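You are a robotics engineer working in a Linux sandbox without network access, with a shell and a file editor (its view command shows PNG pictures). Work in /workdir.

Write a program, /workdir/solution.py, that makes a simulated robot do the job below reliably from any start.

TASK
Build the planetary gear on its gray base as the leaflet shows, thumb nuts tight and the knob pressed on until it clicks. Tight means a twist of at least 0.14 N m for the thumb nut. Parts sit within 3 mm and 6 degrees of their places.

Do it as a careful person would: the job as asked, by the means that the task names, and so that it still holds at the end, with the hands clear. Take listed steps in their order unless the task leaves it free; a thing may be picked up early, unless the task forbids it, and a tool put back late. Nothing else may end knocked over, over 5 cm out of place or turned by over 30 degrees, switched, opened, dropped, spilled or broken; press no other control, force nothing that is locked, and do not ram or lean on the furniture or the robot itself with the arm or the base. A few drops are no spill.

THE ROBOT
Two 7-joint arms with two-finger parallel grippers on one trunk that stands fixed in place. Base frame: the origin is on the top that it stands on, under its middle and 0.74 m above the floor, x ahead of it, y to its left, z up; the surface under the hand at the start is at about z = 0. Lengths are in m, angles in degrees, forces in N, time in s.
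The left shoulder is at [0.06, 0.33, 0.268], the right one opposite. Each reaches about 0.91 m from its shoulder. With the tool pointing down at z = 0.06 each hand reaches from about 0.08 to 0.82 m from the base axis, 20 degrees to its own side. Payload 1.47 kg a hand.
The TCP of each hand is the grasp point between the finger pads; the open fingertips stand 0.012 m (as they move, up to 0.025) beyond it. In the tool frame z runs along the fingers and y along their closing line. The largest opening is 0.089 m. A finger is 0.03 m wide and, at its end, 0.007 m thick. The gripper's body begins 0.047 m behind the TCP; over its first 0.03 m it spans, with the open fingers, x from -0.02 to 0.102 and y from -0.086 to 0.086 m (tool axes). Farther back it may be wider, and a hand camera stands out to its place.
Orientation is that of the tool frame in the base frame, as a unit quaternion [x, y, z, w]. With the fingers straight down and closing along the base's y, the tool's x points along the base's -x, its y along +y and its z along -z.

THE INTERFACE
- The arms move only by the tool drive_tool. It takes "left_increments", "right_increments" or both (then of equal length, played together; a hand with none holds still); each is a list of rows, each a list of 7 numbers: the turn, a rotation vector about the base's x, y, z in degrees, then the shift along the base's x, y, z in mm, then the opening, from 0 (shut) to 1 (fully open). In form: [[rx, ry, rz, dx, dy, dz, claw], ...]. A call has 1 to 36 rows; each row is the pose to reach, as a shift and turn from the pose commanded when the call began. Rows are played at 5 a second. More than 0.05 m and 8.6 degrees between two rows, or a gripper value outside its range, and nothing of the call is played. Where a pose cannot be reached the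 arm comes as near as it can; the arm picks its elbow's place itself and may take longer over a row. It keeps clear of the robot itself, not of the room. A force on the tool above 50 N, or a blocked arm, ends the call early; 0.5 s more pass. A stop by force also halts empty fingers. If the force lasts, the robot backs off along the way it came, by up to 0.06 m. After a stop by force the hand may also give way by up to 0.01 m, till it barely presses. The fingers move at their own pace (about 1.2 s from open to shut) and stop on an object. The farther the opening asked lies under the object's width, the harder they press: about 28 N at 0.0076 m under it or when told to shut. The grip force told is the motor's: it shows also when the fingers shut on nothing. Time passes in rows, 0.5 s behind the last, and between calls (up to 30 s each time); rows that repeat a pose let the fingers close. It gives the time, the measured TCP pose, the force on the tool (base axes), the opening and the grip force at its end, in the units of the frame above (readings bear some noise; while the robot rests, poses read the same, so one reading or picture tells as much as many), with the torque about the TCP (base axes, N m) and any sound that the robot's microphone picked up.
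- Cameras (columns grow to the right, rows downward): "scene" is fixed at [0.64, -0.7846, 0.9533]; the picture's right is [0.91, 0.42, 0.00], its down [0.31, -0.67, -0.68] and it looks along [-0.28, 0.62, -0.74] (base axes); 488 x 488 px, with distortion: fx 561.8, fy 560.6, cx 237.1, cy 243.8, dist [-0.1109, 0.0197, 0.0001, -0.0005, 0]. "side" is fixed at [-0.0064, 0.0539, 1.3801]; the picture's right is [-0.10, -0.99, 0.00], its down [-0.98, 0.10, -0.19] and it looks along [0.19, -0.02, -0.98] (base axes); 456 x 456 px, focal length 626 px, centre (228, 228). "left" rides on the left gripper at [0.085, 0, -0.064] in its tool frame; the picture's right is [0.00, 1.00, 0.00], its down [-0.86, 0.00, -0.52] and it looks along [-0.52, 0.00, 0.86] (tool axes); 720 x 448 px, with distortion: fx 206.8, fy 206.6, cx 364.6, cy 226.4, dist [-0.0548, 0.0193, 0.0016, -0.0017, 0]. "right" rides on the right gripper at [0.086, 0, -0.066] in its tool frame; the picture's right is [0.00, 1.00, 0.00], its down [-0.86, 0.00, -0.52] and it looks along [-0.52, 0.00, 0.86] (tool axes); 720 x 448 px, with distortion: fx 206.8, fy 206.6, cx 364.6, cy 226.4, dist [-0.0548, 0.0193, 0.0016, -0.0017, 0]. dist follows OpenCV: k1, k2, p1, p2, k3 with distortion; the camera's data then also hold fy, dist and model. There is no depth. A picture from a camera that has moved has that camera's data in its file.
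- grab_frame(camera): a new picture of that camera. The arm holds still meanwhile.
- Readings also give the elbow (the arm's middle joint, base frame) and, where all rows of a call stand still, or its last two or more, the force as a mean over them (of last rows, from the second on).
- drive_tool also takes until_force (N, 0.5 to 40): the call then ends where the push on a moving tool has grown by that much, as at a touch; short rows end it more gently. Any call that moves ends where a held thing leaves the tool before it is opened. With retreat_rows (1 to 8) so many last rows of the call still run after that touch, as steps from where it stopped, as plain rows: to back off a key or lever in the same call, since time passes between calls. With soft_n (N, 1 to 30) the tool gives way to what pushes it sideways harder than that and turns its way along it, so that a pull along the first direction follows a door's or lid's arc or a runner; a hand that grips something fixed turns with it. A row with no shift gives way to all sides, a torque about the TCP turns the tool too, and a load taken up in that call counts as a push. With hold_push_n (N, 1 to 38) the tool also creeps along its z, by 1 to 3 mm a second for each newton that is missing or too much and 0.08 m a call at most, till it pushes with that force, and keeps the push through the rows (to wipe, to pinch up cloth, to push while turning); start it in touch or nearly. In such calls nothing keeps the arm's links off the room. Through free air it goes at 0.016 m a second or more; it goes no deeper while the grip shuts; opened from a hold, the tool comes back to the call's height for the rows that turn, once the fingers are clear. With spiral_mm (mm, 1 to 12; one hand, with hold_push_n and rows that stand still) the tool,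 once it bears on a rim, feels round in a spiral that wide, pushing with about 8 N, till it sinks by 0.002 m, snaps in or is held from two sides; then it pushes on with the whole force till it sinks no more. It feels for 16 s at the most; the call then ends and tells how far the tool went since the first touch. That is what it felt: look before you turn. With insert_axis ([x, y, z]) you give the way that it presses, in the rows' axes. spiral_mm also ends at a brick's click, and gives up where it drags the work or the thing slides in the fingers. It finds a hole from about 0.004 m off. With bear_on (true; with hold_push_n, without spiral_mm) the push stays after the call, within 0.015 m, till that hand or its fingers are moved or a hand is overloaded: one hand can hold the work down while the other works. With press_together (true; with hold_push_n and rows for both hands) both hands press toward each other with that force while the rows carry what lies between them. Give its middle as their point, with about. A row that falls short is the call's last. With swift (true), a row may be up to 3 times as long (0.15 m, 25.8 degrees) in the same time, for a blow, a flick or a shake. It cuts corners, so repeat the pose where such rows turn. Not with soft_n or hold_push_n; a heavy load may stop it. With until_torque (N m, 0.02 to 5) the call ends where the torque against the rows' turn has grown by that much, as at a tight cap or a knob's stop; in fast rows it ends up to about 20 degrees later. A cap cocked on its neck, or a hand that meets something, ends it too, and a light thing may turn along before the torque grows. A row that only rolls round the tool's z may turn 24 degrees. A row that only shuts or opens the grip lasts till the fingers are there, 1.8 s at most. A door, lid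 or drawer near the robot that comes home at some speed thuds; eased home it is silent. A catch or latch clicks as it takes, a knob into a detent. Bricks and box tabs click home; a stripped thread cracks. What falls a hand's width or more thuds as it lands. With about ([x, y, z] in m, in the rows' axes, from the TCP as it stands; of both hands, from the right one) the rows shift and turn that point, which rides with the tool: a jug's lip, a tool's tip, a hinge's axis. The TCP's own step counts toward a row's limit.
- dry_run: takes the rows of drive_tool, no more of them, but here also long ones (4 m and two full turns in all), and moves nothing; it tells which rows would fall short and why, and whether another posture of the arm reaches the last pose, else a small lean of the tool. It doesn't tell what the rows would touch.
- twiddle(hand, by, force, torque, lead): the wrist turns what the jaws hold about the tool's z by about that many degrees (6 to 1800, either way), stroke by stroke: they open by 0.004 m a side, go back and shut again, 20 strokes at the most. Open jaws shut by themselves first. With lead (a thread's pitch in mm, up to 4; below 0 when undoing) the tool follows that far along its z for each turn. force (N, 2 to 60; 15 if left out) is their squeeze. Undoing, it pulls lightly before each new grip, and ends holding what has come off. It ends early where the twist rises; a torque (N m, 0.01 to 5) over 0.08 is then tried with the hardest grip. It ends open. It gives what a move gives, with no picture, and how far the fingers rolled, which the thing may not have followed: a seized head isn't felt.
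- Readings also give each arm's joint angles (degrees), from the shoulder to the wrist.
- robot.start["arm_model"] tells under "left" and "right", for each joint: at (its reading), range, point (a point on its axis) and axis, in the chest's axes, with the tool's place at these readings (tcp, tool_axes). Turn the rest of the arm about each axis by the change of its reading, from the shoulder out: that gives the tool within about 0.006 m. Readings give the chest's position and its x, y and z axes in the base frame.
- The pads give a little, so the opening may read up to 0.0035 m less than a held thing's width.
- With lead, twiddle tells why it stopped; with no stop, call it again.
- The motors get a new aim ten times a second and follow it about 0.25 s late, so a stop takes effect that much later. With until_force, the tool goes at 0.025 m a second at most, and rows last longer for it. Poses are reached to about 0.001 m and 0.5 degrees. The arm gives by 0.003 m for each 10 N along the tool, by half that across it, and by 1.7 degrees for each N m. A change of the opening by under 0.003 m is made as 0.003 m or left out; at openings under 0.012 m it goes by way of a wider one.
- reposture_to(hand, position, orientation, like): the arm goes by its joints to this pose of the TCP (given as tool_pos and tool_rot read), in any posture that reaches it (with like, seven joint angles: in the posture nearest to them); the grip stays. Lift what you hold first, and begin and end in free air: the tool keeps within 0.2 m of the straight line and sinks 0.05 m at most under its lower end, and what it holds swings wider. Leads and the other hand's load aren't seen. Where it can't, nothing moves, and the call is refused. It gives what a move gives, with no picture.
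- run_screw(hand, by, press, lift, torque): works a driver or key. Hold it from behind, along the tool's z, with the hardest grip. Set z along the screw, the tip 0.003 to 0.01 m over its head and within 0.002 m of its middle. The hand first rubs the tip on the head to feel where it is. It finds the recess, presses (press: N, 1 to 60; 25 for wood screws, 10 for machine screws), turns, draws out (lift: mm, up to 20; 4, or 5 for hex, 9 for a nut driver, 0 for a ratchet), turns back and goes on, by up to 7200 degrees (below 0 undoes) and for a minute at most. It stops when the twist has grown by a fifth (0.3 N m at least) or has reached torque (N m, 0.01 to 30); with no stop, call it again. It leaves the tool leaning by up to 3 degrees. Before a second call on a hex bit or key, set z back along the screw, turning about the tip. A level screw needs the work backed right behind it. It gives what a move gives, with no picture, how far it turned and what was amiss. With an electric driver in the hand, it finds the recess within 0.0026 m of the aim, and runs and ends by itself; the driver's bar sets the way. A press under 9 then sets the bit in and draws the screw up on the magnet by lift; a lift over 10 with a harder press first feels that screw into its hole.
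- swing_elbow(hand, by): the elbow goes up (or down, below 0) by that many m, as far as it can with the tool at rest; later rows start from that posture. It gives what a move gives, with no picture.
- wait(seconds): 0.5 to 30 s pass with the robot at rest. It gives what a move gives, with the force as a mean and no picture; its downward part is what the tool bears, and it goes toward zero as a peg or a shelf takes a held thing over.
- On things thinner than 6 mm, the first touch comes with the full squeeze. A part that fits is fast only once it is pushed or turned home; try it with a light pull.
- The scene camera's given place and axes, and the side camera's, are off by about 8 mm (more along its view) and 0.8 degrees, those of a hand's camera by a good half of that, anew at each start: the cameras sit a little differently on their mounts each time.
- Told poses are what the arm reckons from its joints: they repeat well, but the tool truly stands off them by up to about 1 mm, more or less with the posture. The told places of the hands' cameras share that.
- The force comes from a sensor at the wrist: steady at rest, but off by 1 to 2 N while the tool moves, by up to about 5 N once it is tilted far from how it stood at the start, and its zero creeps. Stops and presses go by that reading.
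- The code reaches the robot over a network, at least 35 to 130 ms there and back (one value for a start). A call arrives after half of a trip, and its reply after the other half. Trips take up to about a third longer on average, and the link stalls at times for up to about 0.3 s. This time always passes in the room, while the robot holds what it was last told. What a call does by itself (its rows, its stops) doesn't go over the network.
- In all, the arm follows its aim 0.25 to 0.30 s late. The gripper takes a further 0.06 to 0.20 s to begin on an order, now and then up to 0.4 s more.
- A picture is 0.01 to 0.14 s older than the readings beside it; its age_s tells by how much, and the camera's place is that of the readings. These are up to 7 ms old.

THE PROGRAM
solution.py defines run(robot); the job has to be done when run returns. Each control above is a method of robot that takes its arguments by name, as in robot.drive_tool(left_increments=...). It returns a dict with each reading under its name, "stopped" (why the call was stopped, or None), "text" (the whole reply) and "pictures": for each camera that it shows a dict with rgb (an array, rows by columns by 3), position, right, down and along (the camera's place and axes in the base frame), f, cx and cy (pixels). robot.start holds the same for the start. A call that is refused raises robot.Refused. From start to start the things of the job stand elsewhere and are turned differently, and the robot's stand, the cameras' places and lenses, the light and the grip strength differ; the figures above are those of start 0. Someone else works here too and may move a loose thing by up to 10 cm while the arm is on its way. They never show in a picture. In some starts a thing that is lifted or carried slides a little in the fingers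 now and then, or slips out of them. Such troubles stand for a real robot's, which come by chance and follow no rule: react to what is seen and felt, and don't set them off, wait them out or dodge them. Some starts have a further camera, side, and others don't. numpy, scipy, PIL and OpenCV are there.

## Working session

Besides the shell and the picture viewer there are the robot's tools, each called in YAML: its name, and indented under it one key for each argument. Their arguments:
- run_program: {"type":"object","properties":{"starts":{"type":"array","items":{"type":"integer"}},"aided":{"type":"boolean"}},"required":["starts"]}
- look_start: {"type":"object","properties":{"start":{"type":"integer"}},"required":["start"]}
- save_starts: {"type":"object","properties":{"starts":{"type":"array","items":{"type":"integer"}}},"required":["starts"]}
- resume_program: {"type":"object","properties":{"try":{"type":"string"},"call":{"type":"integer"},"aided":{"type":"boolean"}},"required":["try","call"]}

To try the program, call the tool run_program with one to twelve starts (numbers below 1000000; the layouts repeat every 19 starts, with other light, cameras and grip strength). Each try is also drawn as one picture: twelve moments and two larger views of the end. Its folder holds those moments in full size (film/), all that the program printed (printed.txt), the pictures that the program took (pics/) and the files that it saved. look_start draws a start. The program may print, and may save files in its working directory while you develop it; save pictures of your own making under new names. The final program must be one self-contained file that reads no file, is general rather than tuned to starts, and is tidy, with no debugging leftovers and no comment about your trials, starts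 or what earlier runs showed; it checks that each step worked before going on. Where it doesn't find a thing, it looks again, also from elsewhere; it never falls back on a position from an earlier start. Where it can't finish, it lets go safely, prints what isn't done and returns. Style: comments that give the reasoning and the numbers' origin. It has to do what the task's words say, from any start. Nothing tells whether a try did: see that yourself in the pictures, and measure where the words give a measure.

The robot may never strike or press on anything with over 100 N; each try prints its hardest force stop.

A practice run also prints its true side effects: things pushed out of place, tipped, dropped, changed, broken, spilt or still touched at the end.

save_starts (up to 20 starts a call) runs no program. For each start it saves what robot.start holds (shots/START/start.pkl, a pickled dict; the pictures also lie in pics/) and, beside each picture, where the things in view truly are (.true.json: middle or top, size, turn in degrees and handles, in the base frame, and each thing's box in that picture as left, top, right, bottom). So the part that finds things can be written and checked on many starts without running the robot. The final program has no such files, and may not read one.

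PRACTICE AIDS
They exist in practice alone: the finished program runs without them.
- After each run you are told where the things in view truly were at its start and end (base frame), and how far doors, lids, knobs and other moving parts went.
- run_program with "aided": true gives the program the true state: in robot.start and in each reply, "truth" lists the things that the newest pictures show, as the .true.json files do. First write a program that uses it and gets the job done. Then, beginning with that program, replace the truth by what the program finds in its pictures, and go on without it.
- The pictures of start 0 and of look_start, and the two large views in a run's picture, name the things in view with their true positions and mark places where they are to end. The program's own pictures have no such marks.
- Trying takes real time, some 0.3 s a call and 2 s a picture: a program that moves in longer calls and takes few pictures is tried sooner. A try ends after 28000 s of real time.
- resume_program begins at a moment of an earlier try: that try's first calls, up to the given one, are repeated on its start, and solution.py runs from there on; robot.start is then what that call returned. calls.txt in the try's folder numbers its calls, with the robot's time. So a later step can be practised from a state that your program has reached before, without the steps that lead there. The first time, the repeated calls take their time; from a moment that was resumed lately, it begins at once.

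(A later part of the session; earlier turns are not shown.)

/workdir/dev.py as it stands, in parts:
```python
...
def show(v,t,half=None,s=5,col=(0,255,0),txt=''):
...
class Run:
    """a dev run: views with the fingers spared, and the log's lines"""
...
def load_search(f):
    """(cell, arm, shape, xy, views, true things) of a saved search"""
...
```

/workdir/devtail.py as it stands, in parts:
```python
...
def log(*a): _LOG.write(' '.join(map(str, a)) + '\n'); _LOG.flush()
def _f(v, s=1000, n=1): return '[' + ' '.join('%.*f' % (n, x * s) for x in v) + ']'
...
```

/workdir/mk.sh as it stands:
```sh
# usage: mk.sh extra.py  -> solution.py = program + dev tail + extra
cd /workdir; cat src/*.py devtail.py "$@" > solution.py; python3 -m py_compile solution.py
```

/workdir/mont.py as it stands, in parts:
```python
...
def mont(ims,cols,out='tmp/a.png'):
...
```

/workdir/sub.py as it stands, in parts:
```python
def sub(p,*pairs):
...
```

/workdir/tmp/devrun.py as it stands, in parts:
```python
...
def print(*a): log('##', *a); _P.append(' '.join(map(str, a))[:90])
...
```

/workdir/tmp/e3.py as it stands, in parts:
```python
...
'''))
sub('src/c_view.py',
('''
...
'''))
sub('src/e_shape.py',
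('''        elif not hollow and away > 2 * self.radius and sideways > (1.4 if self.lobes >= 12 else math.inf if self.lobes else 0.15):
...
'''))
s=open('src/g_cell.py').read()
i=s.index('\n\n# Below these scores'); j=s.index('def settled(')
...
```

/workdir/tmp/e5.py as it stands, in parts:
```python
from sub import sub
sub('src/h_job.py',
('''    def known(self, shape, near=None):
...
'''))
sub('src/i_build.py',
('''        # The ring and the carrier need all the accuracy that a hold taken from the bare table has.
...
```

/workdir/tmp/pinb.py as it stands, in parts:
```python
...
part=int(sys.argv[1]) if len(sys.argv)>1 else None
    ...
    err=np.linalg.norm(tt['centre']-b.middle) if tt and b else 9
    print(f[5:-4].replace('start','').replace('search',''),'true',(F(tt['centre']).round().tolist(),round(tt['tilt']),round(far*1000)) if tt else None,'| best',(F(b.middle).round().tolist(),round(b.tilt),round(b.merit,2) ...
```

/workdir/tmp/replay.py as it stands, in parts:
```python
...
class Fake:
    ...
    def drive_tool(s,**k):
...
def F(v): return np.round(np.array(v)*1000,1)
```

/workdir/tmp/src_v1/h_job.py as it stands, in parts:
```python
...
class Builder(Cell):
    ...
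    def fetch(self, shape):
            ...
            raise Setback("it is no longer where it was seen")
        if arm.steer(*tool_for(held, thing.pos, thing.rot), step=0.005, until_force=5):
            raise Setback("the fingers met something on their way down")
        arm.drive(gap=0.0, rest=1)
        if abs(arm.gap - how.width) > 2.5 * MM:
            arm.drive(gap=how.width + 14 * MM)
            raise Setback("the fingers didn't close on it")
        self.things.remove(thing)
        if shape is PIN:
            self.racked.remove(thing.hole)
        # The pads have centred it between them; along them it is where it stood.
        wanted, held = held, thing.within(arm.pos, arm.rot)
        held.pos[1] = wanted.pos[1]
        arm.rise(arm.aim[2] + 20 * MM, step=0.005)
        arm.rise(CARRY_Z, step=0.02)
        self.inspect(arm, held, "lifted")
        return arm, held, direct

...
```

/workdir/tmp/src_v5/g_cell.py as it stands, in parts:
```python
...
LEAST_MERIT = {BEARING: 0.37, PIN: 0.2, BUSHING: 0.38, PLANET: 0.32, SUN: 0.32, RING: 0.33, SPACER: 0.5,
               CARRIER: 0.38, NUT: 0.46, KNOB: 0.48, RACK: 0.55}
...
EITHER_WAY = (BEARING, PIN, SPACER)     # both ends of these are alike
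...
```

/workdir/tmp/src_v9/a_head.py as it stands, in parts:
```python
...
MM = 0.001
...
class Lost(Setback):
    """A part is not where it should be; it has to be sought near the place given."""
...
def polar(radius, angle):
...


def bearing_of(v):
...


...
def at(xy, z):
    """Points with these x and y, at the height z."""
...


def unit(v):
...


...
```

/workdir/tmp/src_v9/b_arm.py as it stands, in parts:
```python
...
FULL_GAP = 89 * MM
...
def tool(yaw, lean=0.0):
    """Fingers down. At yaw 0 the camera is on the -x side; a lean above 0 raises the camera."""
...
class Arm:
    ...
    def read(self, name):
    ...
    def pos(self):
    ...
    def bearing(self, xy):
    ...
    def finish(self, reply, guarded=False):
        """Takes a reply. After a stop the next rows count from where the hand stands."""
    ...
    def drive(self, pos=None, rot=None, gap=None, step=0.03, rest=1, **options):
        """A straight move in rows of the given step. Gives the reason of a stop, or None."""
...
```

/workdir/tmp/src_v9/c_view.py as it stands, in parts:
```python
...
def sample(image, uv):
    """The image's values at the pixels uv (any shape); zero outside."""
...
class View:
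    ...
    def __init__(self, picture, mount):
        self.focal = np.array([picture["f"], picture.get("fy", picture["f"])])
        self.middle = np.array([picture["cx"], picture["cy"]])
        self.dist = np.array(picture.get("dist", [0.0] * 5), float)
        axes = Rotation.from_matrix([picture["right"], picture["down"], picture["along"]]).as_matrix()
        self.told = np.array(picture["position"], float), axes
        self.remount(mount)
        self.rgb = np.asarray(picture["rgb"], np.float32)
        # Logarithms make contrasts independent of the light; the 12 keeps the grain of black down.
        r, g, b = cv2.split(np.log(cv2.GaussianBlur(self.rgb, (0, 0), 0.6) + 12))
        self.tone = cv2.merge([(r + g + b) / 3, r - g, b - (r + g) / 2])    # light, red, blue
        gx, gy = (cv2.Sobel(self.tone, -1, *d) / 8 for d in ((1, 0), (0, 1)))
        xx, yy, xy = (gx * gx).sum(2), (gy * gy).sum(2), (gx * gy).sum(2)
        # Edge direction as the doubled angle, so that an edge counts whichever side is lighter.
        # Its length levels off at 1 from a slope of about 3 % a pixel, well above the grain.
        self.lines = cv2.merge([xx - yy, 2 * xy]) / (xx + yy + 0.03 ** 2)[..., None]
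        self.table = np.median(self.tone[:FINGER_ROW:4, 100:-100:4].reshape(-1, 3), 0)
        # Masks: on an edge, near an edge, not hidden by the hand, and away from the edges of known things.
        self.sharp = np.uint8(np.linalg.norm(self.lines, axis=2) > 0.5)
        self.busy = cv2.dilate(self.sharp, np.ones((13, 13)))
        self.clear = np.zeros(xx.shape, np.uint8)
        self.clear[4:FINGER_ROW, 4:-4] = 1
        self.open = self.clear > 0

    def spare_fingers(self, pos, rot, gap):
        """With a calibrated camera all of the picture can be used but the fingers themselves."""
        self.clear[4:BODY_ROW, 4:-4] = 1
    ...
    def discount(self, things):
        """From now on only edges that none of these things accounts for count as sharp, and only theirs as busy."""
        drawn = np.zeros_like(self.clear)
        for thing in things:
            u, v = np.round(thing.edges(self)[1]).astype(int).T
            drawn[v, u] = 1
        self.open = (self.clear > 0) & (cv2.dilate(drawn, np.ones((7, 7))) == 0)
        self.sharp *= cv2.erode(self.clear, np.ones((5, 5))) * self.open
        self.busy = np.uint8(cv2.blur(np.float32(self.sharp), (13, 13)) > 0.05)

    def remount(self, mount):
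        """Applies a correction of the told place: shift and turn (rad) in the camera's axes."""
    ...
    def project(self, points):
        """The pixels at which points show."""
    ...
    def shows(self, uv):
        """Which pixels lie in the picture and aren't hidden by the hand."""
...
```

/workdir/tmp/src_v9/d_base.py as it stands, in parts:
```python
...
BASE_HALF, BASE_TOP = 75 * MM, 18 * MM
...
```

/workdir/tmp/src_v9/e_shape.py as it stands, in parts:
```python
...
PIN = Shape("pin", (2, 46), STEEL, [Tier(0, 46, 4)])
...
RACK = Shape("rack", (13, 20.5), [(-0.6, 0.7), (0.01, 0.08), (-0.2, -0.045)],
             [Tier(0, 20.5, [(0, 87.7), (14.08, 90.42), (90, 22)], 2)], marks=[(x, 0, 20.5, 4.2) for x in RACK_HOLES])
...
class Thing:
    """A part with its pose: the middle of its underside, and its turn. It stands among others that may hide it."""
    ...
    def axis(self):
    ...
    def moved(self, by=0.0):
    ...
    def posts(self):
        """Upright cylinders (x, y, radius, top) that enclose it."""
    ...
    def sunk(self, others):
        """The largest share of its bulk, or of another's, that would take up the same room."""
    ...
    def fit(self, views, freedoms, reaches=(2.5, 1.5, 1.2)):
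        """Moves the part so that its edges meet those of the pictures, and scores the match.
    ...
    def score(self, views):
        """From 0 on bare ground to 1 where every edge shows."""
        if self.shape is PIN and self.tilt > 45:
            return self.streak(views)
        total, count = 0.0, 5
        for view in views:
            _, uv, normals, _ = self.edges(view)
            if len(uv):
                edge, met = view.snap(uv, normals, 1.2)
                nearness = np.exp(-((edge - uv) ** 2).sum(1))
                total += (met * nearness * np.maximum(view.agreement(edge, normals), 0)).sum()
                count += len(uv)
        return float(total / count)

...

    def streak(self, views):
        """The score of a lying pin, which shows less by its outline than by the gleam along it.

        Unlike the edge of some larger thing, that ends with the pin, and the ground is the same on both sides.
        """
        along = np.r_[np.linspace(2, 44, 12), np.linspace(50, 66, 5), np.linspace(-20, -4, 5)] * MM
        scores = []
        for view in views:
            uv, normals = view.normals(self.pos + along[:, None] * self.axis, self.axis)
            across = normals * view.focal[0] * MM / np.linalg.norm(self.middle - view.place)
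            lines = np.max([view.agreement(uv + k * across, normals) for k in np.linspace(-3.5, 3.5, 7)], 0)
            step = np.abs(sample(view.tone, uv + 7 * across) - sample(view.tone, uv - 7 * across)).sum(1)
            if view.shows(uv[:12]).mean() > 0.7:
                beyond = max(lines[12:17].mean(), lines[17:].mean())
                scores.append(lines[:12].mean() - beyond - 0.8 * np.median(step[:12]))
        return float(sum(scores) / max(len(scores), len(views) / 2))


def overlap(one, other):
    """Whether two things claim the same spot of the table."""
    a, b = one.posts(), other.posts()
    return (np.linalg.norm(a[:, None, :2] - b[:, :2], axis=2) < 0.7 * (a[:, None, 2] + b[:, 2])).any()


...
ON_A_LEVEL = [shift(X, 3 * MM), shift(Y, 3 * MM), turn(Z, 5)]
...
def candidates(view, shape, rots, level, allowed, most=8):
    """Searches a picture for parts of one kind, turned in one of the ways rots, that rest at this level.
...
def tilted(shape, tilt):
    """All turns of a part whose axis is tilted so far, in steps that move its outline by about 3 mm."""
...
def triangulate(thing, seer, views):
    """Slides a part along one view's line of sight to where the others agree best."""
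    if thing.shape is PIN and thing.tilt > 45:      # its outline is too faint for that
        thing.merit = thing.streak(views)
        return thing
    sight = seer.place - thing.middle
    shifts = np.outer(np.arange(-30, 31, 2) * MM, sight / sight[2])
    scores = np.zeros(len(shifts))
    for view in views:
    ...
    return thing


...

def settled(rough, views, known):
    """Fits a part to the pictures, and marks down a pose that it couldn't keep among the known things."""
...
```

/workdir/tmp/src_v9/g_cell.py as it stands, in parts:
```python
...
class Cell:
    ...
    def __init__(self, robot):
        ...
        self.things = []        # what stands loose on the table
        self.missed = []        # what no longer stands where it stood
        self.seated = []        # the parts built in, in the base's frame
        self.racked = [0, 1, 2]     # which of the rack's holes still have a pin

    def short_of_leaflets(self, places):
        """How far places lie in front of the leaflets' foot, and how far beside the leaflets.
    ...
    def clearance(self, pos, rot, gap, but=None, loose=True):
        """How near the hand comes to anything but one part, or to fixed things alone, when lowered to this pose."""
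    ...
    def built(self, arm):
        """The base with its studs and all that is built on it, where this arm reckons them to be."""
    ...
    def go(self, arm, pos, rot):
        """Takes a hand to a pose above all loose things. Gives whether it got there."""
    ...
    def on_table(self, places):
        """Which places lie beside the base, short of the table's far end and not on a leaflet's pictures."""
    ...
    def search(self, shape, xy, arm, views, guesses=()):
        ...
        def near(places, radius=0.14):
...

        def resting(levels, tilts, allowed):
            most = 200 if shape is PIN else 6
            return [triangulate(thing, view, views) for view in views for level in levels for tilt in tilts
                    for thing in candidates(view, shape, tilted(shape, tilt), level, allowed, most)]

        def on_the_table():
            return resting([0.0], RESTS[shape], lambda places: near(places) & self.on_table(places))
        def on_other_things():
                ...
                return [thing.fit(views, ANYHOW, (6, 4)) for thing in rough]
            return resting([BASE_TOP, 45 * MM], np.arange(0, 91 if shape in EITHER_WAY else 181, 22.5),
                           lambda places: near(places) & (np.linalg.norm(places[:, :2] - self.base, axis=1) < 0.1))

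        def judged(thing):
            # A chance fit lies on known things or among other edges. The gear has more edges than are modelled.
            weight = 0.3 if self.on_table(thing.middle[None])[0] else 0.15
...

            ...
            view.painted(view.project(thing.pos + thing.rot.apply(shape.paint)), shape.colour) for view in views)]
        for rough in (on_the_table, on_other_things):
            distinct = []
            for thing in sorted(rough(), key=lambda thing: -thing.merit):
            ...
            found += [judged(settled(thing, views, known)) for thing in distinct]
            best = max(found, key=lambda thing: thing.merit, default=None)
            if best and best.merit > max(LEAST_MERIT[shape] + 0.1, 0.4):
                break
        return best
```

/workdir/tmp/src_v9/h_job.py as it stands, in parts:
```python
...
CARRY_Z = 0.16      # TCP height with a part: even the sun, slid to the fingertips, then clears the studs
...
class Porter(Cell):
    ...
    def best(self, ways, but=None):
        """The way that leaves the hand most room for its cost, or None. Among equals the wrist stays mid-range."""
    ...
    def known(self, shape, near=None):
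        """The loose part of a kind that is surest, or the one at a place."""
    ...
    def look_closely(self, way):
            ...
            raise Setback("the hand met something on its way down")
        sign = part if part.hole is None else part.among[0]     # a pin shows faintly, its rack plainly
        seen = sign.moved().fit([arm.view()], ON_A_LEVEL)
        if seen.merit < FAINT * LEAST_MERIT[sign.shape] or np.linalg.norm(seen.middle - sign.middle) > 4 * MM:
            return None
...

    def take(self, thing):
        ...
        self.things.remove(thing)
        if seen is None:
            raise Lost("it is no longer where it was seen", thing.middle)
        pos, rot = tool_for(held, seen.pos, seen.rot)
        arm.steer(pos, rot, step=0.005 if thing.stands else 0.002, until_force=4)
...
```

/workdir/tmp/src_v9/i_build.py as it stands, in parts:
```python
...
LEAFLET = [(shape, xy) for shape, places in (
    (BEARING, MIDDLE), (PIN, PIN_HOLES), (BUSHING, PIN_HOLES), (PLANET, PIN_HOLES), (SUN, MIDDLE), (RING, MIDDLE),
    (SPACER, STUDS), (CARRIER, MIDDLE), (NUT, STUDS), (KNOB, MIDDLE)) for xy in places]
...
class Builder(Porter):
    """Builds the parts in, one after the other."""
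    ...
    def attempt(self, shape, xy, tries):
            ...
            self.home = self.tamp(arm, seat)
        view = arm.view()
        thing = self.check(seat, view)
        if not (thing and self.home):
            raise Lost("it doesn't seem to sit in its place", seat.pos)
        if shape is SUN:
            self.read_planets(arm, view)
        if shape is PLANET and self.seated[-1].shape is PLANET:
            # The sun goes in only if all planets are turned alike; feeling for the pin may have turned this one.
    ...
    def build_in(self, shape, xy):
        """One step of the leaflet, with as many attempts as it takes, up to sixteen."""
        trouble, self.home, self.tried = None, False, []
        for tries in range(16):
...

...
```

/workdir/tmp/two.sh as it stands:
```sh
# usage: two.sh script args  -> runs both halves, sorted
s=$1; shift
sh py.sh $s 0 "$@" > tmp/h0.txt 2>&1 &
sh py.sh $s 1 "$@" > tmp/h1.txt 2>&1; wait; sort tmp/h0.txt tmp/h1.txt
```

```bash
cd /workdir; python3 - <<'E'
from sub import sub
import re
s=open('src/e_shape.py').read()
a=s.index('    def streak(self, views):'); b=s.index('\n\ndef overlap(one, other):')
new='''    def gleam(self, views, reach=0, allowed=None):
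        """Scores a lying pin, which shows less by its outline than by the gleam along it. Gives the pin.

        The gleam is a line some 10 % lighter than what lies 3 mm to either side, and it ends with the pin.
        The pin is shifted to where that shows best, by reach (mm) at most and to a place that is allowed.
        """
        steps = np.mgrid[-reach - 6:reach + 7, -reach - 37:reach + 38].T.swapaxes(0, 1) * MM
        grid = self.middle + steps @ [unit(np.cross(Z, self.axis)), self.axis]      # its rows run along the pin
        total, count = 0.0, 0.0
        for view in views:
            uv = view.project(grid + Z * 3 * MM)
            light = cv2.blur(sample(view.tone, uv)[..., 0], (5, 1))
            shown = np.float32(view.shows(uv) & (sample(view.heights, uv) < grid[..., 2]))
            line = shown * np.clip((light - np.maximum(np.roll(light, 3, 0), np.roll(light, -3, 0))) / 0.1, 0, 1)
            beyond = cv2.blur(cv2.dilate(line, np.ones((3, 1))), (12, 1))
            line = cv2.blur(line, (43, 1)) - 0.7 * np.maximum(np.roll(beyond, 31, 1), np.roll(beyond, -31, 1))
            # From one side to another the gleam wanders a little across the pin.
            total, count = total + cv2.blur(cv2.dilate(line, np.ones((3, 1))), (1, 3)), count + cv2.blur(shown, (43, 1))
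        scores, places = (total / np.maximum(count, (len(views) + 1) / 3))[6:-6, 37:-37].ravel(), grid[6:-6, 37:-37]
        places = places.reshape(-1, 3)
        scores = scores * allowed(places) if allowed else scores
        self.pos = self.pos + places[scores.argmax()] - self.middle
        self.merit = float(scores.max()) - 0.2      # chance alone gives that much
        return self
'''
s=s[:a]+new+s[b:]
open('src/e_shape.py','w').write(s)
sub('src/e_shape.py',
('''        if self.shape is PIN and self.tilt > 45:
            return self.streak(views)
        total, count = 0.0, 5''','''        total, count = 0.0, 5'''),
('''    if thing.shape is PIN and thing.tilt > 45:      # its outline is too faint for that
        thing.merit = thing.streak(views)
        return thing
''',''),
('''def settled(rough, views, known):''','''def lying_pins(views, xy, known, allowed):
    """The likeliest poses of a pin that lies on the table or on something, or leans on something's edge."""
    def pin(middle, heading, tilt):
        rot = Rotation.from_euler("ZY", [heading, tilt], degrees=True)
        return Thing(PIN, middle - rot.apply(Z) * PIN.height / 2, rot, known)

    def rested(thing):
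        aloft = thing.bottom > 1.5 * MM and not thing.moved(-Z * 4 * MM).sunk(known)
        # Lying level is by far the likeliest.
        thing.merit -= 0.25 * aloft + 2 * thing.moved(Z * 2.5 * MM).sunk(known) + 0.05 * (abs(thing.tilt - 90) > 1)
        return thing

    found = []
    for z in (4 * MM, 13 * MM, BASE_TOP + 4 * MM):
        rough = max((pin(at(xy, z), heading, 90).gleam(views, 130, allowed) for heading in range(0, 180, 6)),
                    key=lambda thing: thing.merit)
        poses = [pin(rough.middle + Z * up * MM, bearing_of(rough.axis) + aside, tilt)
                 for up in (-3, 0, 3, 6) for aside in (-6, -3, 0, 3, 6) for tilt in range(54, 127, 9)]
        fits = sorted((thing.gleam(views, 5) for thing in poses if thing.bottom > -MM), key=lambda thing: -thing.merit)
        found += map(rested, fits[:20])
    return found


def settled(rough, views, known):'''))
sub('src/c_view.py',
('''        self.open = self.clear > 0

    def spare''','''        self.open = self.clear > 0
        self.heights = np.zeros_like(xx)    # of the known things that show at each pixel

    def spare'''),
('''            drawn[v, u] = 1
''','''            drawn[v, u] = 1
        for x, y, radius, top in sorted(np.concatenate([thing.posts() for thing in things]), key=lambda post: post[3]):
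            rim = [x, y] + polar(radius, np.arange(0, 360, 30))
            uv = self.project(np.r_[at(rim, max(top - 20 * MM, 0)), at(rim, top)])
            cv2.fillConvexPoly(self.heights, cv2.convexHull(np.round(uv).astype(np.int32)), top)
'''))
sub('src/g_cell.py',
('''            most = 200 if shape is PIN else 6
            return [triangulate(thing, view, views) for view in views for level in levels for tilt in tilts
                    for thing in candidates(view, shape, tilted(shape, tilt), level, allowed, most)]
''','''            return [triangulate(thing, view, views) for view in views for level in levels for tilt in tilts
                    if shape is not PIN or tilt <= 45
                    for thing in candidates(view, shape, tilted(shape, tilt), level, allowed, 30 if shape is PIN else 6)]
'''),
('''        for rough in (on_the_table, on_other_things):
''','''        if shape is PIN:
            found += lying_pins(views, xy, known, lambda places: self.short_of_leaflets(places)[0] > -5 * MM)
        for rough in (on_the_table, on_other_things):
'''))
E
sed -i 's/ and t\[.tilt.\]>20\]/]/' tmp/pinb.py; sed -i 's/round(b.merit,2)/round(float(b.merit),2)/' tmp/pinb.py; sh tmp/two.sh tmp/pinb.py | tee tmp/pb_new.txt
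```

```text
032_47/048 true ([381.0, -141.0, 23.0], 0, 1) | best ([380.0, -143.0, 23.0], 0, 0.52) OK 4s
033_51/042 true ([328.0, 18.0, 4.0], 90, 40) | best ([328.0, 15.0, 4.0], 90, 0.8) OK 4s
033_51/063 true ([328.0, 18.0, 4.0], 90, 111) | best ([328.0, 14.0, 4.0], 90, 0.8) OK 4s
033_51/069 true ([472.0, 22.0, 4.0], 90, 2) | best ([472.0, 20.0, 4.0], 90, 0.67) OK 5s
033_51/085 true ([472.0, 22.0, 4.0], 90, 190) | best ([276.0, 207.0, 14.0], 47, 0.3) FALSE 10s
033_51/101 true ([472.0, 22.0, 4.0], 90, 190) | best ([360.0, 207.0, 20.0], 47, 0.31) FALSE 10s
033_51/117 true ([472.0, 22.0, 4.0], 90, 190) | best ([350.0, 206.0, 24.0], 48, 0.33) FALSE 9s
033_52/067 true ([298.0, 151.0, 29.0], 0, 1) | best ([300.0, 151.0, 41.0], 2, 0.37) FALSE 8s
034_58/055 true ([434.0, -118.0, 29.0], 0, 38) | best ([434.0, -119.0, 41.0], 2, 0.46) FALSE 4s
034_58/060 true ([434.0, -118.0, 29.0], 0, 132) | best ([435.0, -118.0, 37.0], 3, 0.21) - 4s
034_58/071 true ([434.0, -119.0, 29.0], 0, 38) | best ([434.0, -121.0, 40.0], 1, 0.48) FALSE 4s
034_58/091 true ([434.0, -119.0, 29.0], 0, 37) | best ([434.0, -120.0, 41.0], 2, 0.42) FALSE 4s
037_83/053 true ([438.0, -4.0, 29.0], 0, 2) | best ([436.0, -5.0, 42.0], 2, 0.33) FALSE 6s
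045_70/047 true ([305.0, 112.0, 41.0], 0, 1) | best ([304.0, 111.0, 41.0], 0, 0.55) OK 10s
045_70/057 true ([325.0, 91.0, 22.0], 90, 31) | best ([324.0, 89.0, 22.0], 90, 0.8) OK 4s
045_70/062 true ([325.0, 91.0, 22.0], 90, 119) | best ([325.0, 89.0, 22.0], 90, 0.78) OK 4s
045_70/066 true ([325.0, 91.0, 22.0], 90, 14) | best ([324.0, 89.0, 22.0], 90, 0.8) OK 4s
045_70/071 true ([325.0, 91.0, 22.0], 90, 9) | best ([324.0, 90.0, 22.0], 90, 0.8) OK 4s
045_70/079 true ([314.0, 76.0, 22.0], 90, 25) | best ([313.0, 75.0, 22.0], 90, 0.77) OK 4s
045_70/084 true ([314.0, 76.0, 22.0], 90, 2) | best ([313.0, 74.0, 22.0], 90, 0.78) OK 5s
045_71/050 true ([292.0, 185.0, 41.0], 0, 6) | best ([294.0, 184.0, 41.0], 2, 0.48) OK 9s
045_71/060 true ([295.0, 145.0, 22.0], 90, 27) | best ([297.0, 143.0, 22.0], 90, 0.75) OK 5s
045_78/044 true ([349.0, 261.0, 22.0], 90, 21) | best ([348.0, 260.0, 19.0], 90, 0.79) OK 4s
045_78/063 true ([300.0, 278.0, 22.0], 90, 14) | best ([347.0, 246.0, 22.0], 90, 0.79) FALSE 4s
045_78/068 true ([300.0, 278.0, 22.0], 90, 2) | best ([347.0, 246.0, 22.0], 90, 0.81) FALSE 4s
045_78/097 true ([293.0, 278.0, 22.0], 90, 21) | best ([292.0, 279.0, 22.0], 90, 0.76) OK 4s
045_78/105 true ([286.0, 278.0, 22.0], 90, 39) | best ([285.0, 280.0, 22.0], 90, 0.74) OK 4s
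045_78/110 true ([240.0, -82.0, 4.0], 90, 1) | best ([239.0, -82.0, 4.0], 90, 0.78) OK 4s
045_78/115 true ([294.0, 284.0, 41.0], 180, 24) | best ([293.0, 285.0, 40.0], 1, 0.5) OK 10s
045_79/069 true ([349.0, 193.0, 22.0], 90, 26) | best ([350.0, 192.0, 22.0], 90, 0.64) OK 5s
045_79/077 true ([379.0, 211.0, 22.0], 90, 9) | best ([379.0, 209.0, 22.0], 90, 0.75) OK 4s
045_79/086 true ([305.0, 160.0, 41.0], 0, 3) | best ([306.0, 160.0, 40.0], 1, 0.51) OK 10s
054_100/074 true ([410.0, 41.0, 4.0], 90, 187) | best ([415.0, 42.0, 8.0], 72, 0.33) FALSE 4s
054_100/096 true ([410.0, 41.0, 4.0], 90, 256) | best ([294.0, 358.0, 23.0], 0, 0.26) - 8s
054_100/100 true ([410.0, 41.0, 4.0], 90, 338) | best ([298.0, 359.0, 15.0], 51, 0.36) FALSE 7s
054_100/104 true ([410.0, 41.0, 4.0], 90, 194) | best ([453.0, 4.0, 22.0], 90, 0.17) - 4s
054_100/108 true ([410.0, 41.0, 4.0], 90, 247) | best ([478.0, 6.0, 13.0], 90, 0.28) - 3s
054_100/112 true ([410.0, 41.0, 4.0], 90, 283) | best ([234.0, -189.0, 23.0], 0, 0.2) - 4s
054_100/116 true ([410.0, 41.0, 4.0], 90, 183) | best ([448.0, 0.0, 22.0], 90, 0.22) - 5s
054_100/121 true ([410.0, 41.0, 4.0], 90, 94) | best ([412.0, 41.0, 4.0], 90, 0.48) OK 5s
054_100/126 true ([410.0, 41.0, 4.0], 90, 94) | best ([411.0, 40.0, 4.0], 90, 0.49) OK 5s
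054_100/131 true ([410.0, 41.0, 4.0], 90, 93) | best ([411.0, 41.0, 4.0], 90, 0.48) OK 5s
054_100/136 true ([410.0, 41.0, 4.0], 90, 93) | best ([412.0, 41.0, 4.0], 90, 0.5) OK 5s
054_100/141 true ([410.0, 41.0, 4.0], 90, 92) | best ([412.0, 40.0, 4.0], 90, 0.52) OK 5s
054_100/146 true ([410.0, 41.0, 4.0], 90, 92) | best ([411.0, 41.0, 4.0], 90, 0.53) OK 4s
054_100/163 true ([410.0, 41.0, 4.0], 90, 256) | best ([330.0, 361.0, 16.0], 51, 0.3) FALSE 9s
054_100/167 true ([410.0, 41.0, 4.0], 90, 194) | best ([467.0, -1.0, 19.0], 90, 0.24) - 4s
054_100/171 true ([410.0, 41.0, 4.0], 90, 247) | best ([478.0, 4.0, 13.0], 90, 0.25) - 4s
054_100/175 true ([410.0, 41.0, 4.0], 90, 283) | best ([284.0, -99.0, 19.0], 90, 0.23) - 4s
054_100/179 true ([410.0, 41.0, 4.0], 90, 183) | best ([449.0, 0.0, 22.0], 90, 0.15) - 5s
054_100/184 true ([410.0, 41.0, 4.0], 90, 95) | best ([412.0, 40.0, 4.0], 90, 0.47) OK 5s
054_116/056 true ([131.0, 84.0, 4.0], 90, 28) | best ([132.0, 82.0, 4.0], 90, 0.75) OK 5s
054_116/061 true ([239.0, -37.0, 4.0], 90, 1) | best ([240.0, -38.0, 4.0], 90, 0.75) OK 5s
054_119/070 true ([466.0, 152.0, 4.0], 90, 96) | best ([468.0, 152.0, 4.0], 90, 0.64) OK 4s
054_119/075 true ([466.0, 152.0, 4.0], 90, 2) | best ([468.0, 152.0, 4.0], 90, 0.65) OK 5s
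054_119/097 true ([466.0, 152.0, 4.0], 90, 197) | best ([278.0, 360.0, 16.0], 46, 0.3) - 9s
054_119/101 true ([466.0, 152.0, 4.0], 90, 268) | best ([302.0, 360.0, 16.0], 51, 0.34) FALSE 8s
054_119/105 true ([466.0, 152.0, 4.0], 90, 283) | best ([460.0, 0.0, 22.0], 63, 0.25) - 5s
054_119/109 true ([466.0, 152.0, 4.0], 90, 276) | best ([480.0, 9.0, 19.0], 90, 0.24) - 4s
054_119/111 true ([466.0, 152.0, 4.0], 90, 201) | best ([478.0, 3.0, 20.0], 63, 0.36) FALSE 3s
054_119/117 true ([466.0, 152.0, 4.0], 90, 108) | best ([467.0, 151.0, 4.0], 90, 0.77) OK 5s
054_119/122 true ([178.0, -48.0, 4.0], 90, 3) | best ([180.0, -49.0, 4.0], 90, 0.8) OK 5s
054_128/059 true ([52.0, 118.0, 23.0], 0, 1) | best ([53.0, 118.0, 23.0], 0, 0.63) OK 5s
```

```bash
cd /workdir; python3 - <<'E'
from sub import sub
sub('src/g_cell.py',
('''            return [triangulate(thing, view, views) for view in views for level in levels for tilt in tilts
                    if shape is not PIN or tilt <= 45
                    for thing in candidates(view, shape, tilted(shape, tilt), level, allowed, 30 if shape is PIN else 6)]
''','''            tilts, most = ((0, 22.5), 30) if shape is PIN else (tilts, 6)   # a lying pin's outline is too faint
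            return [triangulate(thing, view, views) for view in views for level in levels for tilt in tilts
                    for thing in candidates(view, shape, tilted(shape, tilt), level, allowed, most)]
'''),
('''            return resting([BASE_TOP, 45 * MM], np.arange(0, 91 if shape in EITHER_WAY else 181, 22.5),
                           lambda places: near(places) & (np.linalg.norm(places[:, :2] - self.base, axis=1) < 0.1))
''','''            return resting([BASE_TOP, 45 * MM], np.arange(0, 91 if shape in EITHER_WAY else 181, 22.5),
                           lambda places: near(places) & on_the_base(places))
'''),
('''        def resting(levels, tilts, allowed):''','''        def on_the_base(places):
            return np.linalg.norm(places[:, :2] - self.base, axis=1) < 0.1

        def resting(levels, tilts, allowed):'''),
('''lambda places: self.short_of_leaflets(places)[0] > -5 * MM)''','''lambda places: self.on_table(places) | on_the_base(places))'''))
E
cat > tmp/t62.py <<'E'
from replay import *
rows=[]
for D in sorted(glob.glob('runs/0[345]*')):
    if not os.path.exists(D+'/cal.pkl'): continue
    L=open(D+'/log.txt').read().split('\n')
    for i,l in enumerate(L):
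        m=re.match(r'#S pin pic (\d+) .*tilt (\d+) m([\d.]+)',l)
        if not m or not 80<int(m[2])<100 or float(m[3])<0.3: continue
        n=int(m[1]); nxt=[x for x in L[i+1:i+40] if x.startswith('#') or 'pic#' in x]
        if len(nxt)<2 or not nxt[0].startswith('#F pin') or 'pic#' not in nxt[1]: continue
        c,arm,sh,xy,V,T=load_search(D+'/search%03d.pkl'%n); known=c.things+c.built(arm)
        for v in V: v.discount(known)
        b=max(lying_pins(V,xy,known,lambda p:np.ones(len(p))),key=lambda t:t.merit)
        v=Run(D).view(n+1); v.discount(known)
        s=b.moved().gleam([v],4)
        print(D,n,F(b.middle),round(b.merit,2),'close',round(s.merit,2),F(s.middle-b.middle),flush=True)
        rows.append(cv2.resize(show(v,s,half=50,s=3,txt='%.2f'%s.merit),(200,200)))
mont(rows,6)
E
sh py.sh tmp/t62.py
```

```text
runs/033_start51 63 [328.5  14.3   4. ] 0.8 close 0.79 [-0.8  1.8  0. ]
runs/033_start51 117 [161.6 216.6  13. ] 0.3 close 0.36 [-3.9 -0.8 -0. ]
runs/034_start58 55 [583.5 -28.    4. ] 0.16 close -0.11 [-0.1  4.1  0. ]
runs/043_start112 40 [351.5  69.2  22. ] 0.77 close 0.59 [-2.2  0.4  0. ]
runs/043_start115 93 [331.6  78.8  22. ] 0.73 close 0.14 [-0.5  0.9 -0. ]
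runs/045_start70 84 [313.3  74.3  22. ] 0.78 close 0.67 [ 1.2  1.9 -0. ]
runs/054_start100 116 [4.48e+02 4.00e-01 2.20e+01] 0.22 close -0.2 [-1.  4. -0.]
runs/054_start100 121 [411.5  40.7   4. ] 0.48 close 0.77 [ 1.2 -0.8  0. ]
runs/054_start100 126 [411.4  40.3   4. ] 0.49 close 0.72 [-0.6 -2.2  0. ]
runs/054_start100 131 [411.4  40.7   4. ] 0.48 close 0.74 [-0.2  1.   0. ]
runs/054_start100 136 [411.5  41.3   4. ] 0.5 close -0.07 [-0.6 -2.2  0. ]
runs/054_start100 141 [411.6  40.    4. ] 0.52 close 0.8 [ 2.2 -0.6  0. ]
runs/054_start100 179 [4.491e+02 4.000e-01 2.200e+01] 0.15 close 0.01 [ 2.9 -2.2 -0. ]
runs/054_start116 56 [131.5  82.2   4. ] 0.75 close 0.29 [-2.4 -3.2 -0. ]
runs/054_start116 61 [239.5 -38.2   4. ] 0.75 close 0.7 [1. 0. 0.]
runs/054_start119 70 [468.  152.5   4. ] 0.64 close 0.6 [4.4 2.3 0. ]
runs/054_start119 117 [467.1 151.3   4. ] 0.77 close 0.54 [3.1 0.5 0. ]
runs/054_start119 122 [179.8 -48.6   4. ] 0.8 close 0.79 [ 0.9  0.5 -0. ]
```

View /workdir/tmp/a.png

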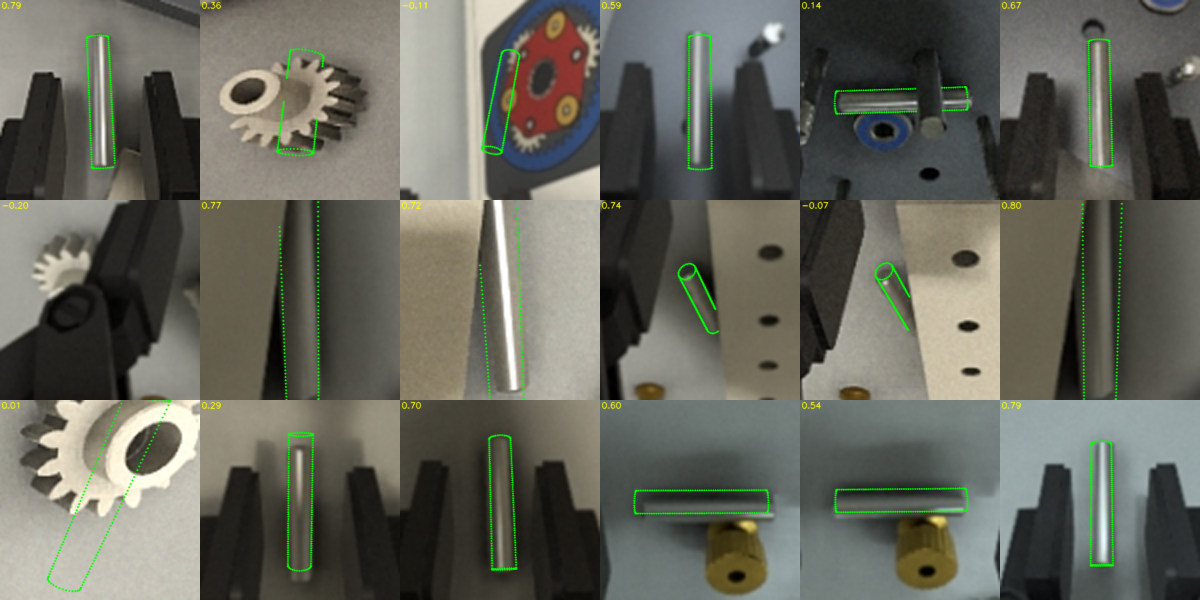

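```bash
cd /workdir; python3 - <<'E'
from sub import sub
sub('src/h_job.py',
('''        sign = part if part.hole is None else part.among[0]     # a pin shows faintly, its rack plainly
        seen = sign.moved().fit([arm.view()], ON_A_LEVEL)
''','''        view = arm.view()
        if part.shape is PIN and abs(part.axis[2]) < 0.7:   # one picture tells that it lies there, but not just where
            view.discount(part.among)
            return part if part.moved().gleam([view], 3).merit > 0 else None
        sign = part if part.hole is None else part.among[0]     # a pin shows faintly, its rack plainly
        seen = sign.moved().fit([view], ON_A_LEVEL)
'''),
('''        if seen is None:
            raise Lost("it is no longer''','''        if seen is None:
            self.refuted.append(thing.middle)
            raise Lost("it is no longer'''))
sub('src/g_cell.py',
('''        self.missed = []        # what no longer stands where it stood
''','''        self.missed = []        # what no longer stands where it stood
        self.refuted = []       # where a close look has missed the part of the present step
'''),
('''        def judged(thing):
''','''        def belief(thing):
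            return thing.merit - 0.1 * sum(np.linalg.norm(thing.middle - place) < 10 * MM for place in self.refuted)

        def judged(thing):
'''),
('''            best = max(found, key=lambda thing: thing.merit, default=None)
            if best and best.merit > max(LEAST_MERIT[shape] + 0.1, 0.4):
                break
        return best
''','''            best = max(found, key=belief, default=None)
            if best and belief(best) > max(LEAST_MERIT[shape] + 0.1, 0.4):
                break
        if best:
            best.merit = belief(best)
        return best
'''))
sub('src/i_build.py',
('''trouble, self.home, self.tried = None, False, []''','''trouble, self.home, self.tried, self.refuted = None, False, [], []'''))
E
sh tmp/two.sh tmp/pinb.py > tmp/pb_new.txt; grep -v ' OK ' tmp/pb_new.txt; grep -c ' OK ' tmp/pb_new.txt; cat tmp/edge.py; cat tmp/drops.py; cat tmp/p.py
```

```text
033_51/085 true ([472.0, 22.0, 4.0], 90, 190) | best ([161.0, 218.0, 13.0], 90, 0.27) - 9s
033_51/101 true ([472.0, 22.0, 4.0], 90, 190) | best ([331.0, 207.0, 21.0], 23, 0.23) - 8s
033_51/117 true ([472.0, 22.0, 4.0], 90, 190) | best ([162.0, 217.0, 13.0], 90, 0.3) - 8s
033_52/067 true ([298.0, 151.0, 29.0], 0, 1) | best ([300.0, 151.0, 41.0], 2, 0.37) FALSE 8s
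034_58/055 true ([434.0, -118.0, 29.0], 0, 38) | best ([434.0, -119.0, 41.0], 2, 0.46) FALSE 5s
034_58/060 true ([434.0, -118.0, 29.0], 0, 132) | best ([435.0, -118.0, 37.0], 3, 0.21) - 5s
034_58/071 true ([434.0, -119.0, 29.0], 0, 38) | best ([434.0, -121.0, 40.0], 1, 0.48) FALSE 5s
034_58/091 true ([434.0, -119.0, 29.0], 0, 37) | best ([434.0, -120.0, 41.0], 2, 0.42) FALSE 5s
037_83/053 true ([438.0, -4.0, 29.0], 0, 2) | best ([436.0, -5.0, 42.0], 2, 0.33) FALSE 5s
045_78/063 true ([300.0, 278.0, 22.0], 90, 14) | best ([347.0, 246.0, 22.0], 90, 0.79) FALSE 5s
045_78/068 true ([300.0, 278.0, 22.0], 90, 2) | best ([347.0, 246.0, 22.0], 90, 0.81) FALSE 5s
054_100/074 true ([410.0, 41.0, 4.0], 90, 187) | best ([634.0, 65.0, 23.0], 0, 0.19) - 4s
054_100/096 true ([410.0, 41.0, 4.0], 90, 256) | best ([286.0, 356.0, 35.0], 12, 0.23) - 7s
054_100/100 true ([410.0, 41.0, 4.0], 90, 338) | best ([265.0, 361.0, 27.0], 28, 0.12) - 6s
054_100/104 true ([410.0, 41.0, 4.0], 90, 194) | best ([618.0, -251.0, 4.0], 90, 0.21) - 4s
054_100/108 true ([410.0, 41.0, 4.0], 90, 247) | best ([478.0, 6.0, 13.0], 90, 0.28) - 4s
054_100/112 true ([410.0, 41.0, 4.0], 90, 283) | best ([285.0, -91.0, 22.0], 90, 0.19) - 4s
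054_100/116 true ([410.0, 41.0, 4.0], 90, 183) | best ([448.0, 0.0, 22.0], 90, 0.22) - 5s
054_100/163 true ([410.0, 41.0, 4.0], 90, 256) | best ([278.0, 137.0, 22.0], 90, 0.23) - 8s
054_100/167 true ([410.0, 41.0, 4.0], 90, 194) | best ([467.0, -1.0, 19.0], 90, 0.24) - 5s
054_100/171 true ([410.0, 41.0, 4.0], 90, 247) | best ([478.0, 4.0, 13.0], 90, 0.25) - 5s
054_100/175 true ([410.0, 41.0, 4.0], 90, 283) | best ([284.0, -99.0, 19.0], 90, 0.23) - 5s
054_100/179 true ([410.0, 41.0, 4.0], 90, 183) | best ([449.0, 0.0, 22.0], 90, 0.15) - 5s
054_119/097 true ([466.0, 152.0, 4.0], 90, 197) | best ([281.0, 359.0, 18.0], 23, 0.23) - 7s
054_119/101 true ([466.0, 152.0, 4.0], 90, 268) | best ([361.0, 445.0, 10.0], 90, 0.1) - 6s
054_119/105 true ([466.0, 152.0, 4.0], 90, 283) | best ([460.0, 0.0, 22.0], 63, 0.25) - 4s
054_119/109 true ([466.0, 152.0, 4.0], 90, 276) | best ([480.0, 9.0, 19.0], 90, 0.24) - 4s
054_119/111 true ([466.0, 152.0, 4.0], 90, 201) | best ([478.0, 3.0, 20.0], 63, 0.36) FALSE 2s
35
# ---- harness: drops next to fixed things ----
_bring = Builder.bring
_S = {'rng': None, 'done': set()}
def _br(self, arm, pos, rots):
    if _S['rng'] is None: _S['rng'] = np.random.default_rng(int(abs(self.left.mount[0]) * 1e8))
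    rng = _S['rng']; step = len(self.seated)
    to_seat = np.linalg.norm(pos[:2] - self.base) < 0.06
    if not to_seat or step in _S['done'] or step not in EDGE or arm is not self.left: return _bring(self, arm, pos, rots)
    _S['done'].add(step)
    posts = np.concatenate([t.posts() for t in self.things + self.built(arm)])
    for _ in range(200):
        mode = rng.choice(['leaflet', 'leaflet', 'mast', 'column'])
        if mode == 'leaflet':
            left = self.leaflet[2] + rng.uniform(-.22, .22); spot = self.base + [self.leaflet[0] + self.leaflet[1] * left - rng.uniform(0.0, .025), left]; yaw = 0
        elif mode == 'mast': a = rng.uniform(-30, 70); spot = polar(rng.uniform(.115, .14), a); yaw = a + 180
        else: a = rng.uniform(-80, 80); spot = arm.shoulder[:2] + polar(rng.uniform(.13, .16), a); yaw = a + 180
        if (np.linalg.norm(posts[:, :2] - spot, axis=1) - posts[:, 2]).min() < 0.035: continue
        z = 0.11 if mode == 'leaflet' else 0.14
        if self.clearance(at(spot, z), tool(yaw), 0.03) > 0 and self.go(arm, at(spot, CARRY_Z), tool(yaw)): break
    else: return _bring(self, arm, pos, rots)
    arm.drive(at(spot, z), step=0.01, until_force=5)
    log('#D', arm.held.shape.name, mode, _f(arm.pos))
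    g = (arm.gap + 0.012) / FULL_GAP
    rows = [[0, 0, 0, 0, 0, 0, g]] * 3 + [[0, 0, 0, 0, 0, 15., g]] + [[0, 0, 0, 0, 0, 30., 0.]] * 4
    r = self.robot.drive_tool(**{arm.side + '_increments': rows}); arm.aim = arm.aim + Z * .03
    arm.finish(r, True); arm.drive(gap=0.0)
    log('#D not lost?', arm.gap)
    return _bring(self, arm, pos, rots)
Builder.bring = _br
EDGE = (0, 2, 4, 6, 8, 10)
del LEAFLET[11:]
# ---- harness: induced drops ----
_bring = Builder.bring
_S = {'rng': None, 'done': set()}
def _br(self, arm, pos, rots):
    if _S['rng'] is None: _S['rng'] = np.random.default_rng(int(abs(self.left.mount[0]) * 1e8))
    rng = _S['rng']; step = len(self.seated)
    to_seat = np.linalg.norm(pos[:2] - self.base) < 0.06
    if not to_seat or step in _S['done']: return _bring(self, arm, pos, rots)
    _S['done'].add(step)
    if rng.random() > DROP_P.get(arm.held.shape, DROP_P[None]): return _bring(self, arm, pos, rots)
    mode = rng.choice(['table', 'table', 'near', 'over', 'low']); shape = arm.held.shape
    start = arm.aim.copy(); v = np.zeros(3)
    if mode == 'table': v = unit(at(pos - start, 0.0)) * 0.04
    else:
        rot = _bring(self, arm, pos, rots)
        if rot is None: return rot
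        if mode == 'low': self.lower(arm, at(pos, HANDLING[shape].entry + 20 * MM), rot)
        if mode == 'near':
            d = unit(at(start - pos, 0.0)); arm.drive(arm.aim + d * 0.08); v = -d * 0.02
    log('#D', shape.name, mode, _f(arm.pos))
    g = (arm.gap + 0.012) / FULL_GAP
    rows = [[0, 0, 0, *map(float, v * k * 1000), 0.0 if k < 1 else g] for k in range(1, 4)] + [[0, 0, 0, *map(float, v * 3000), 0.0]] * 4
    r = self.robot.drive_tool(**{arm.side + '_increments': rows}); arm.aim = arm.aim + 3 * v
    arm.finish(r, True); arm.drive(gap=0.0)
    log('#D not lost?', arm.gap)
    return _bring(self, arm, pos, rots)
Builder.bring = _br
DROP_P = {None: 0.08, SUN: 0.5, CARRIER: 0.8, RING: 0.8, KNOB: 0.6, NUT: 0.25, SPACER: 0.15}
```

```bash
cd /workdir; cat > tmp/pindrop.py <<'E'
# ---- harness: pins dropped by the rack, by other things and over the base ----
_bring = Builder.bring
_S = {'rng': None, 'done': set()}
def _br(self, arm, pos, rots):
    if _S['rng'] is None: _S['rng'] = np.random.default_rng(int(abs(self.left.mount[0]) * 1e8))
    rng = _S['rng']; step = len(self.seated)
    to_seat = np.linalg.norm(pos[:2] - self.base) < 0.06
    if not to_seat or step in _S['done'] or arm.held.shape is not PIN: return _bring(self, arm, pos, rots)
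    _S['done'].add(step)
    mode = rng.choice(['rack', 'rack', 'thing', 'base', 'edge'])
    for _ in range(50):
        if mode == 'rack': r = self.known(RACK); spot = (r.pos + r.rot.apply([rng.uniform(-.08, .08), rng.uniform(-.05, .05), 0]))[:2]
        elif mode == 'thing': spot = self.things[rng.integers(len(self.things))].pos[:2] + polar(0.025, rng.uniform(0, 360))
        elif mode == 'base': spot = self.base + polar(rng.uniform(0, .06), rng.uniform(0, 360))
        else: spot = self.base + polar(rng.uniform(.07, .1), rng.uniform(0, 360))
        rot = tool(arm.bearing(spot) + 180)
        if self.clearance(at(spot, CARRY_Z), rot, 0.03) > 0 and self.go(arm, at(spot, CARRY_Z), rot): break
    else: return _bring(self, arm, pos, rots)
    arm.drive(at(spot, 0.125), step=0.01, until_force=5)
    log('#D', arm.held.shape.name, mode, _f(arm.pos))
    g = (arm.gap + 0.012) / FULL_GAP; v = polar(8., rng.uniform(0, 360))
    rows = [[0, 0, 0, *map(float, v * k), 0, g] for k in (1, 2, 3)] + [[0, 0, 0, *map(float, v * 3), 15., g]] + [[0, 0, 0, *map(float, v * 3), 30., 0.]] * 4
    r = self.robot.drive_tool(**{arm.side + '_increments': rows}); arm.aim = arm.aim + at(v * 3 * MM, .03)
    arm.finish(r, True); arm.drive(gap=0.0)
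    log('#D not lost?', arm.gap)
    return _bring(self, arm, pos, rots)
Builder.bring = _br
del LEAFLET[4:]
E
sh mk.sh tmp/devrun.py tmp/pindrop.py; cat ev.sh
```

```text
# usage: ev.sh RUNDIR -> events, runs of searches cut short
grep -E '^#(D|S|#)|NOT|^Trace|Error|False$' /workdir/runs/$1/log.txt | sed -E 's/^## The //; s/ views/v/; s/ yaw [-0-9]+ tilt/ t/; s/ pic [0-9]+ at \[[^]]*\]//' | cut -c1-100 | awk '/^#S/{n++; if(n>2) next} !/^#S/{n=0} {print}' | head -${2:-30}
```

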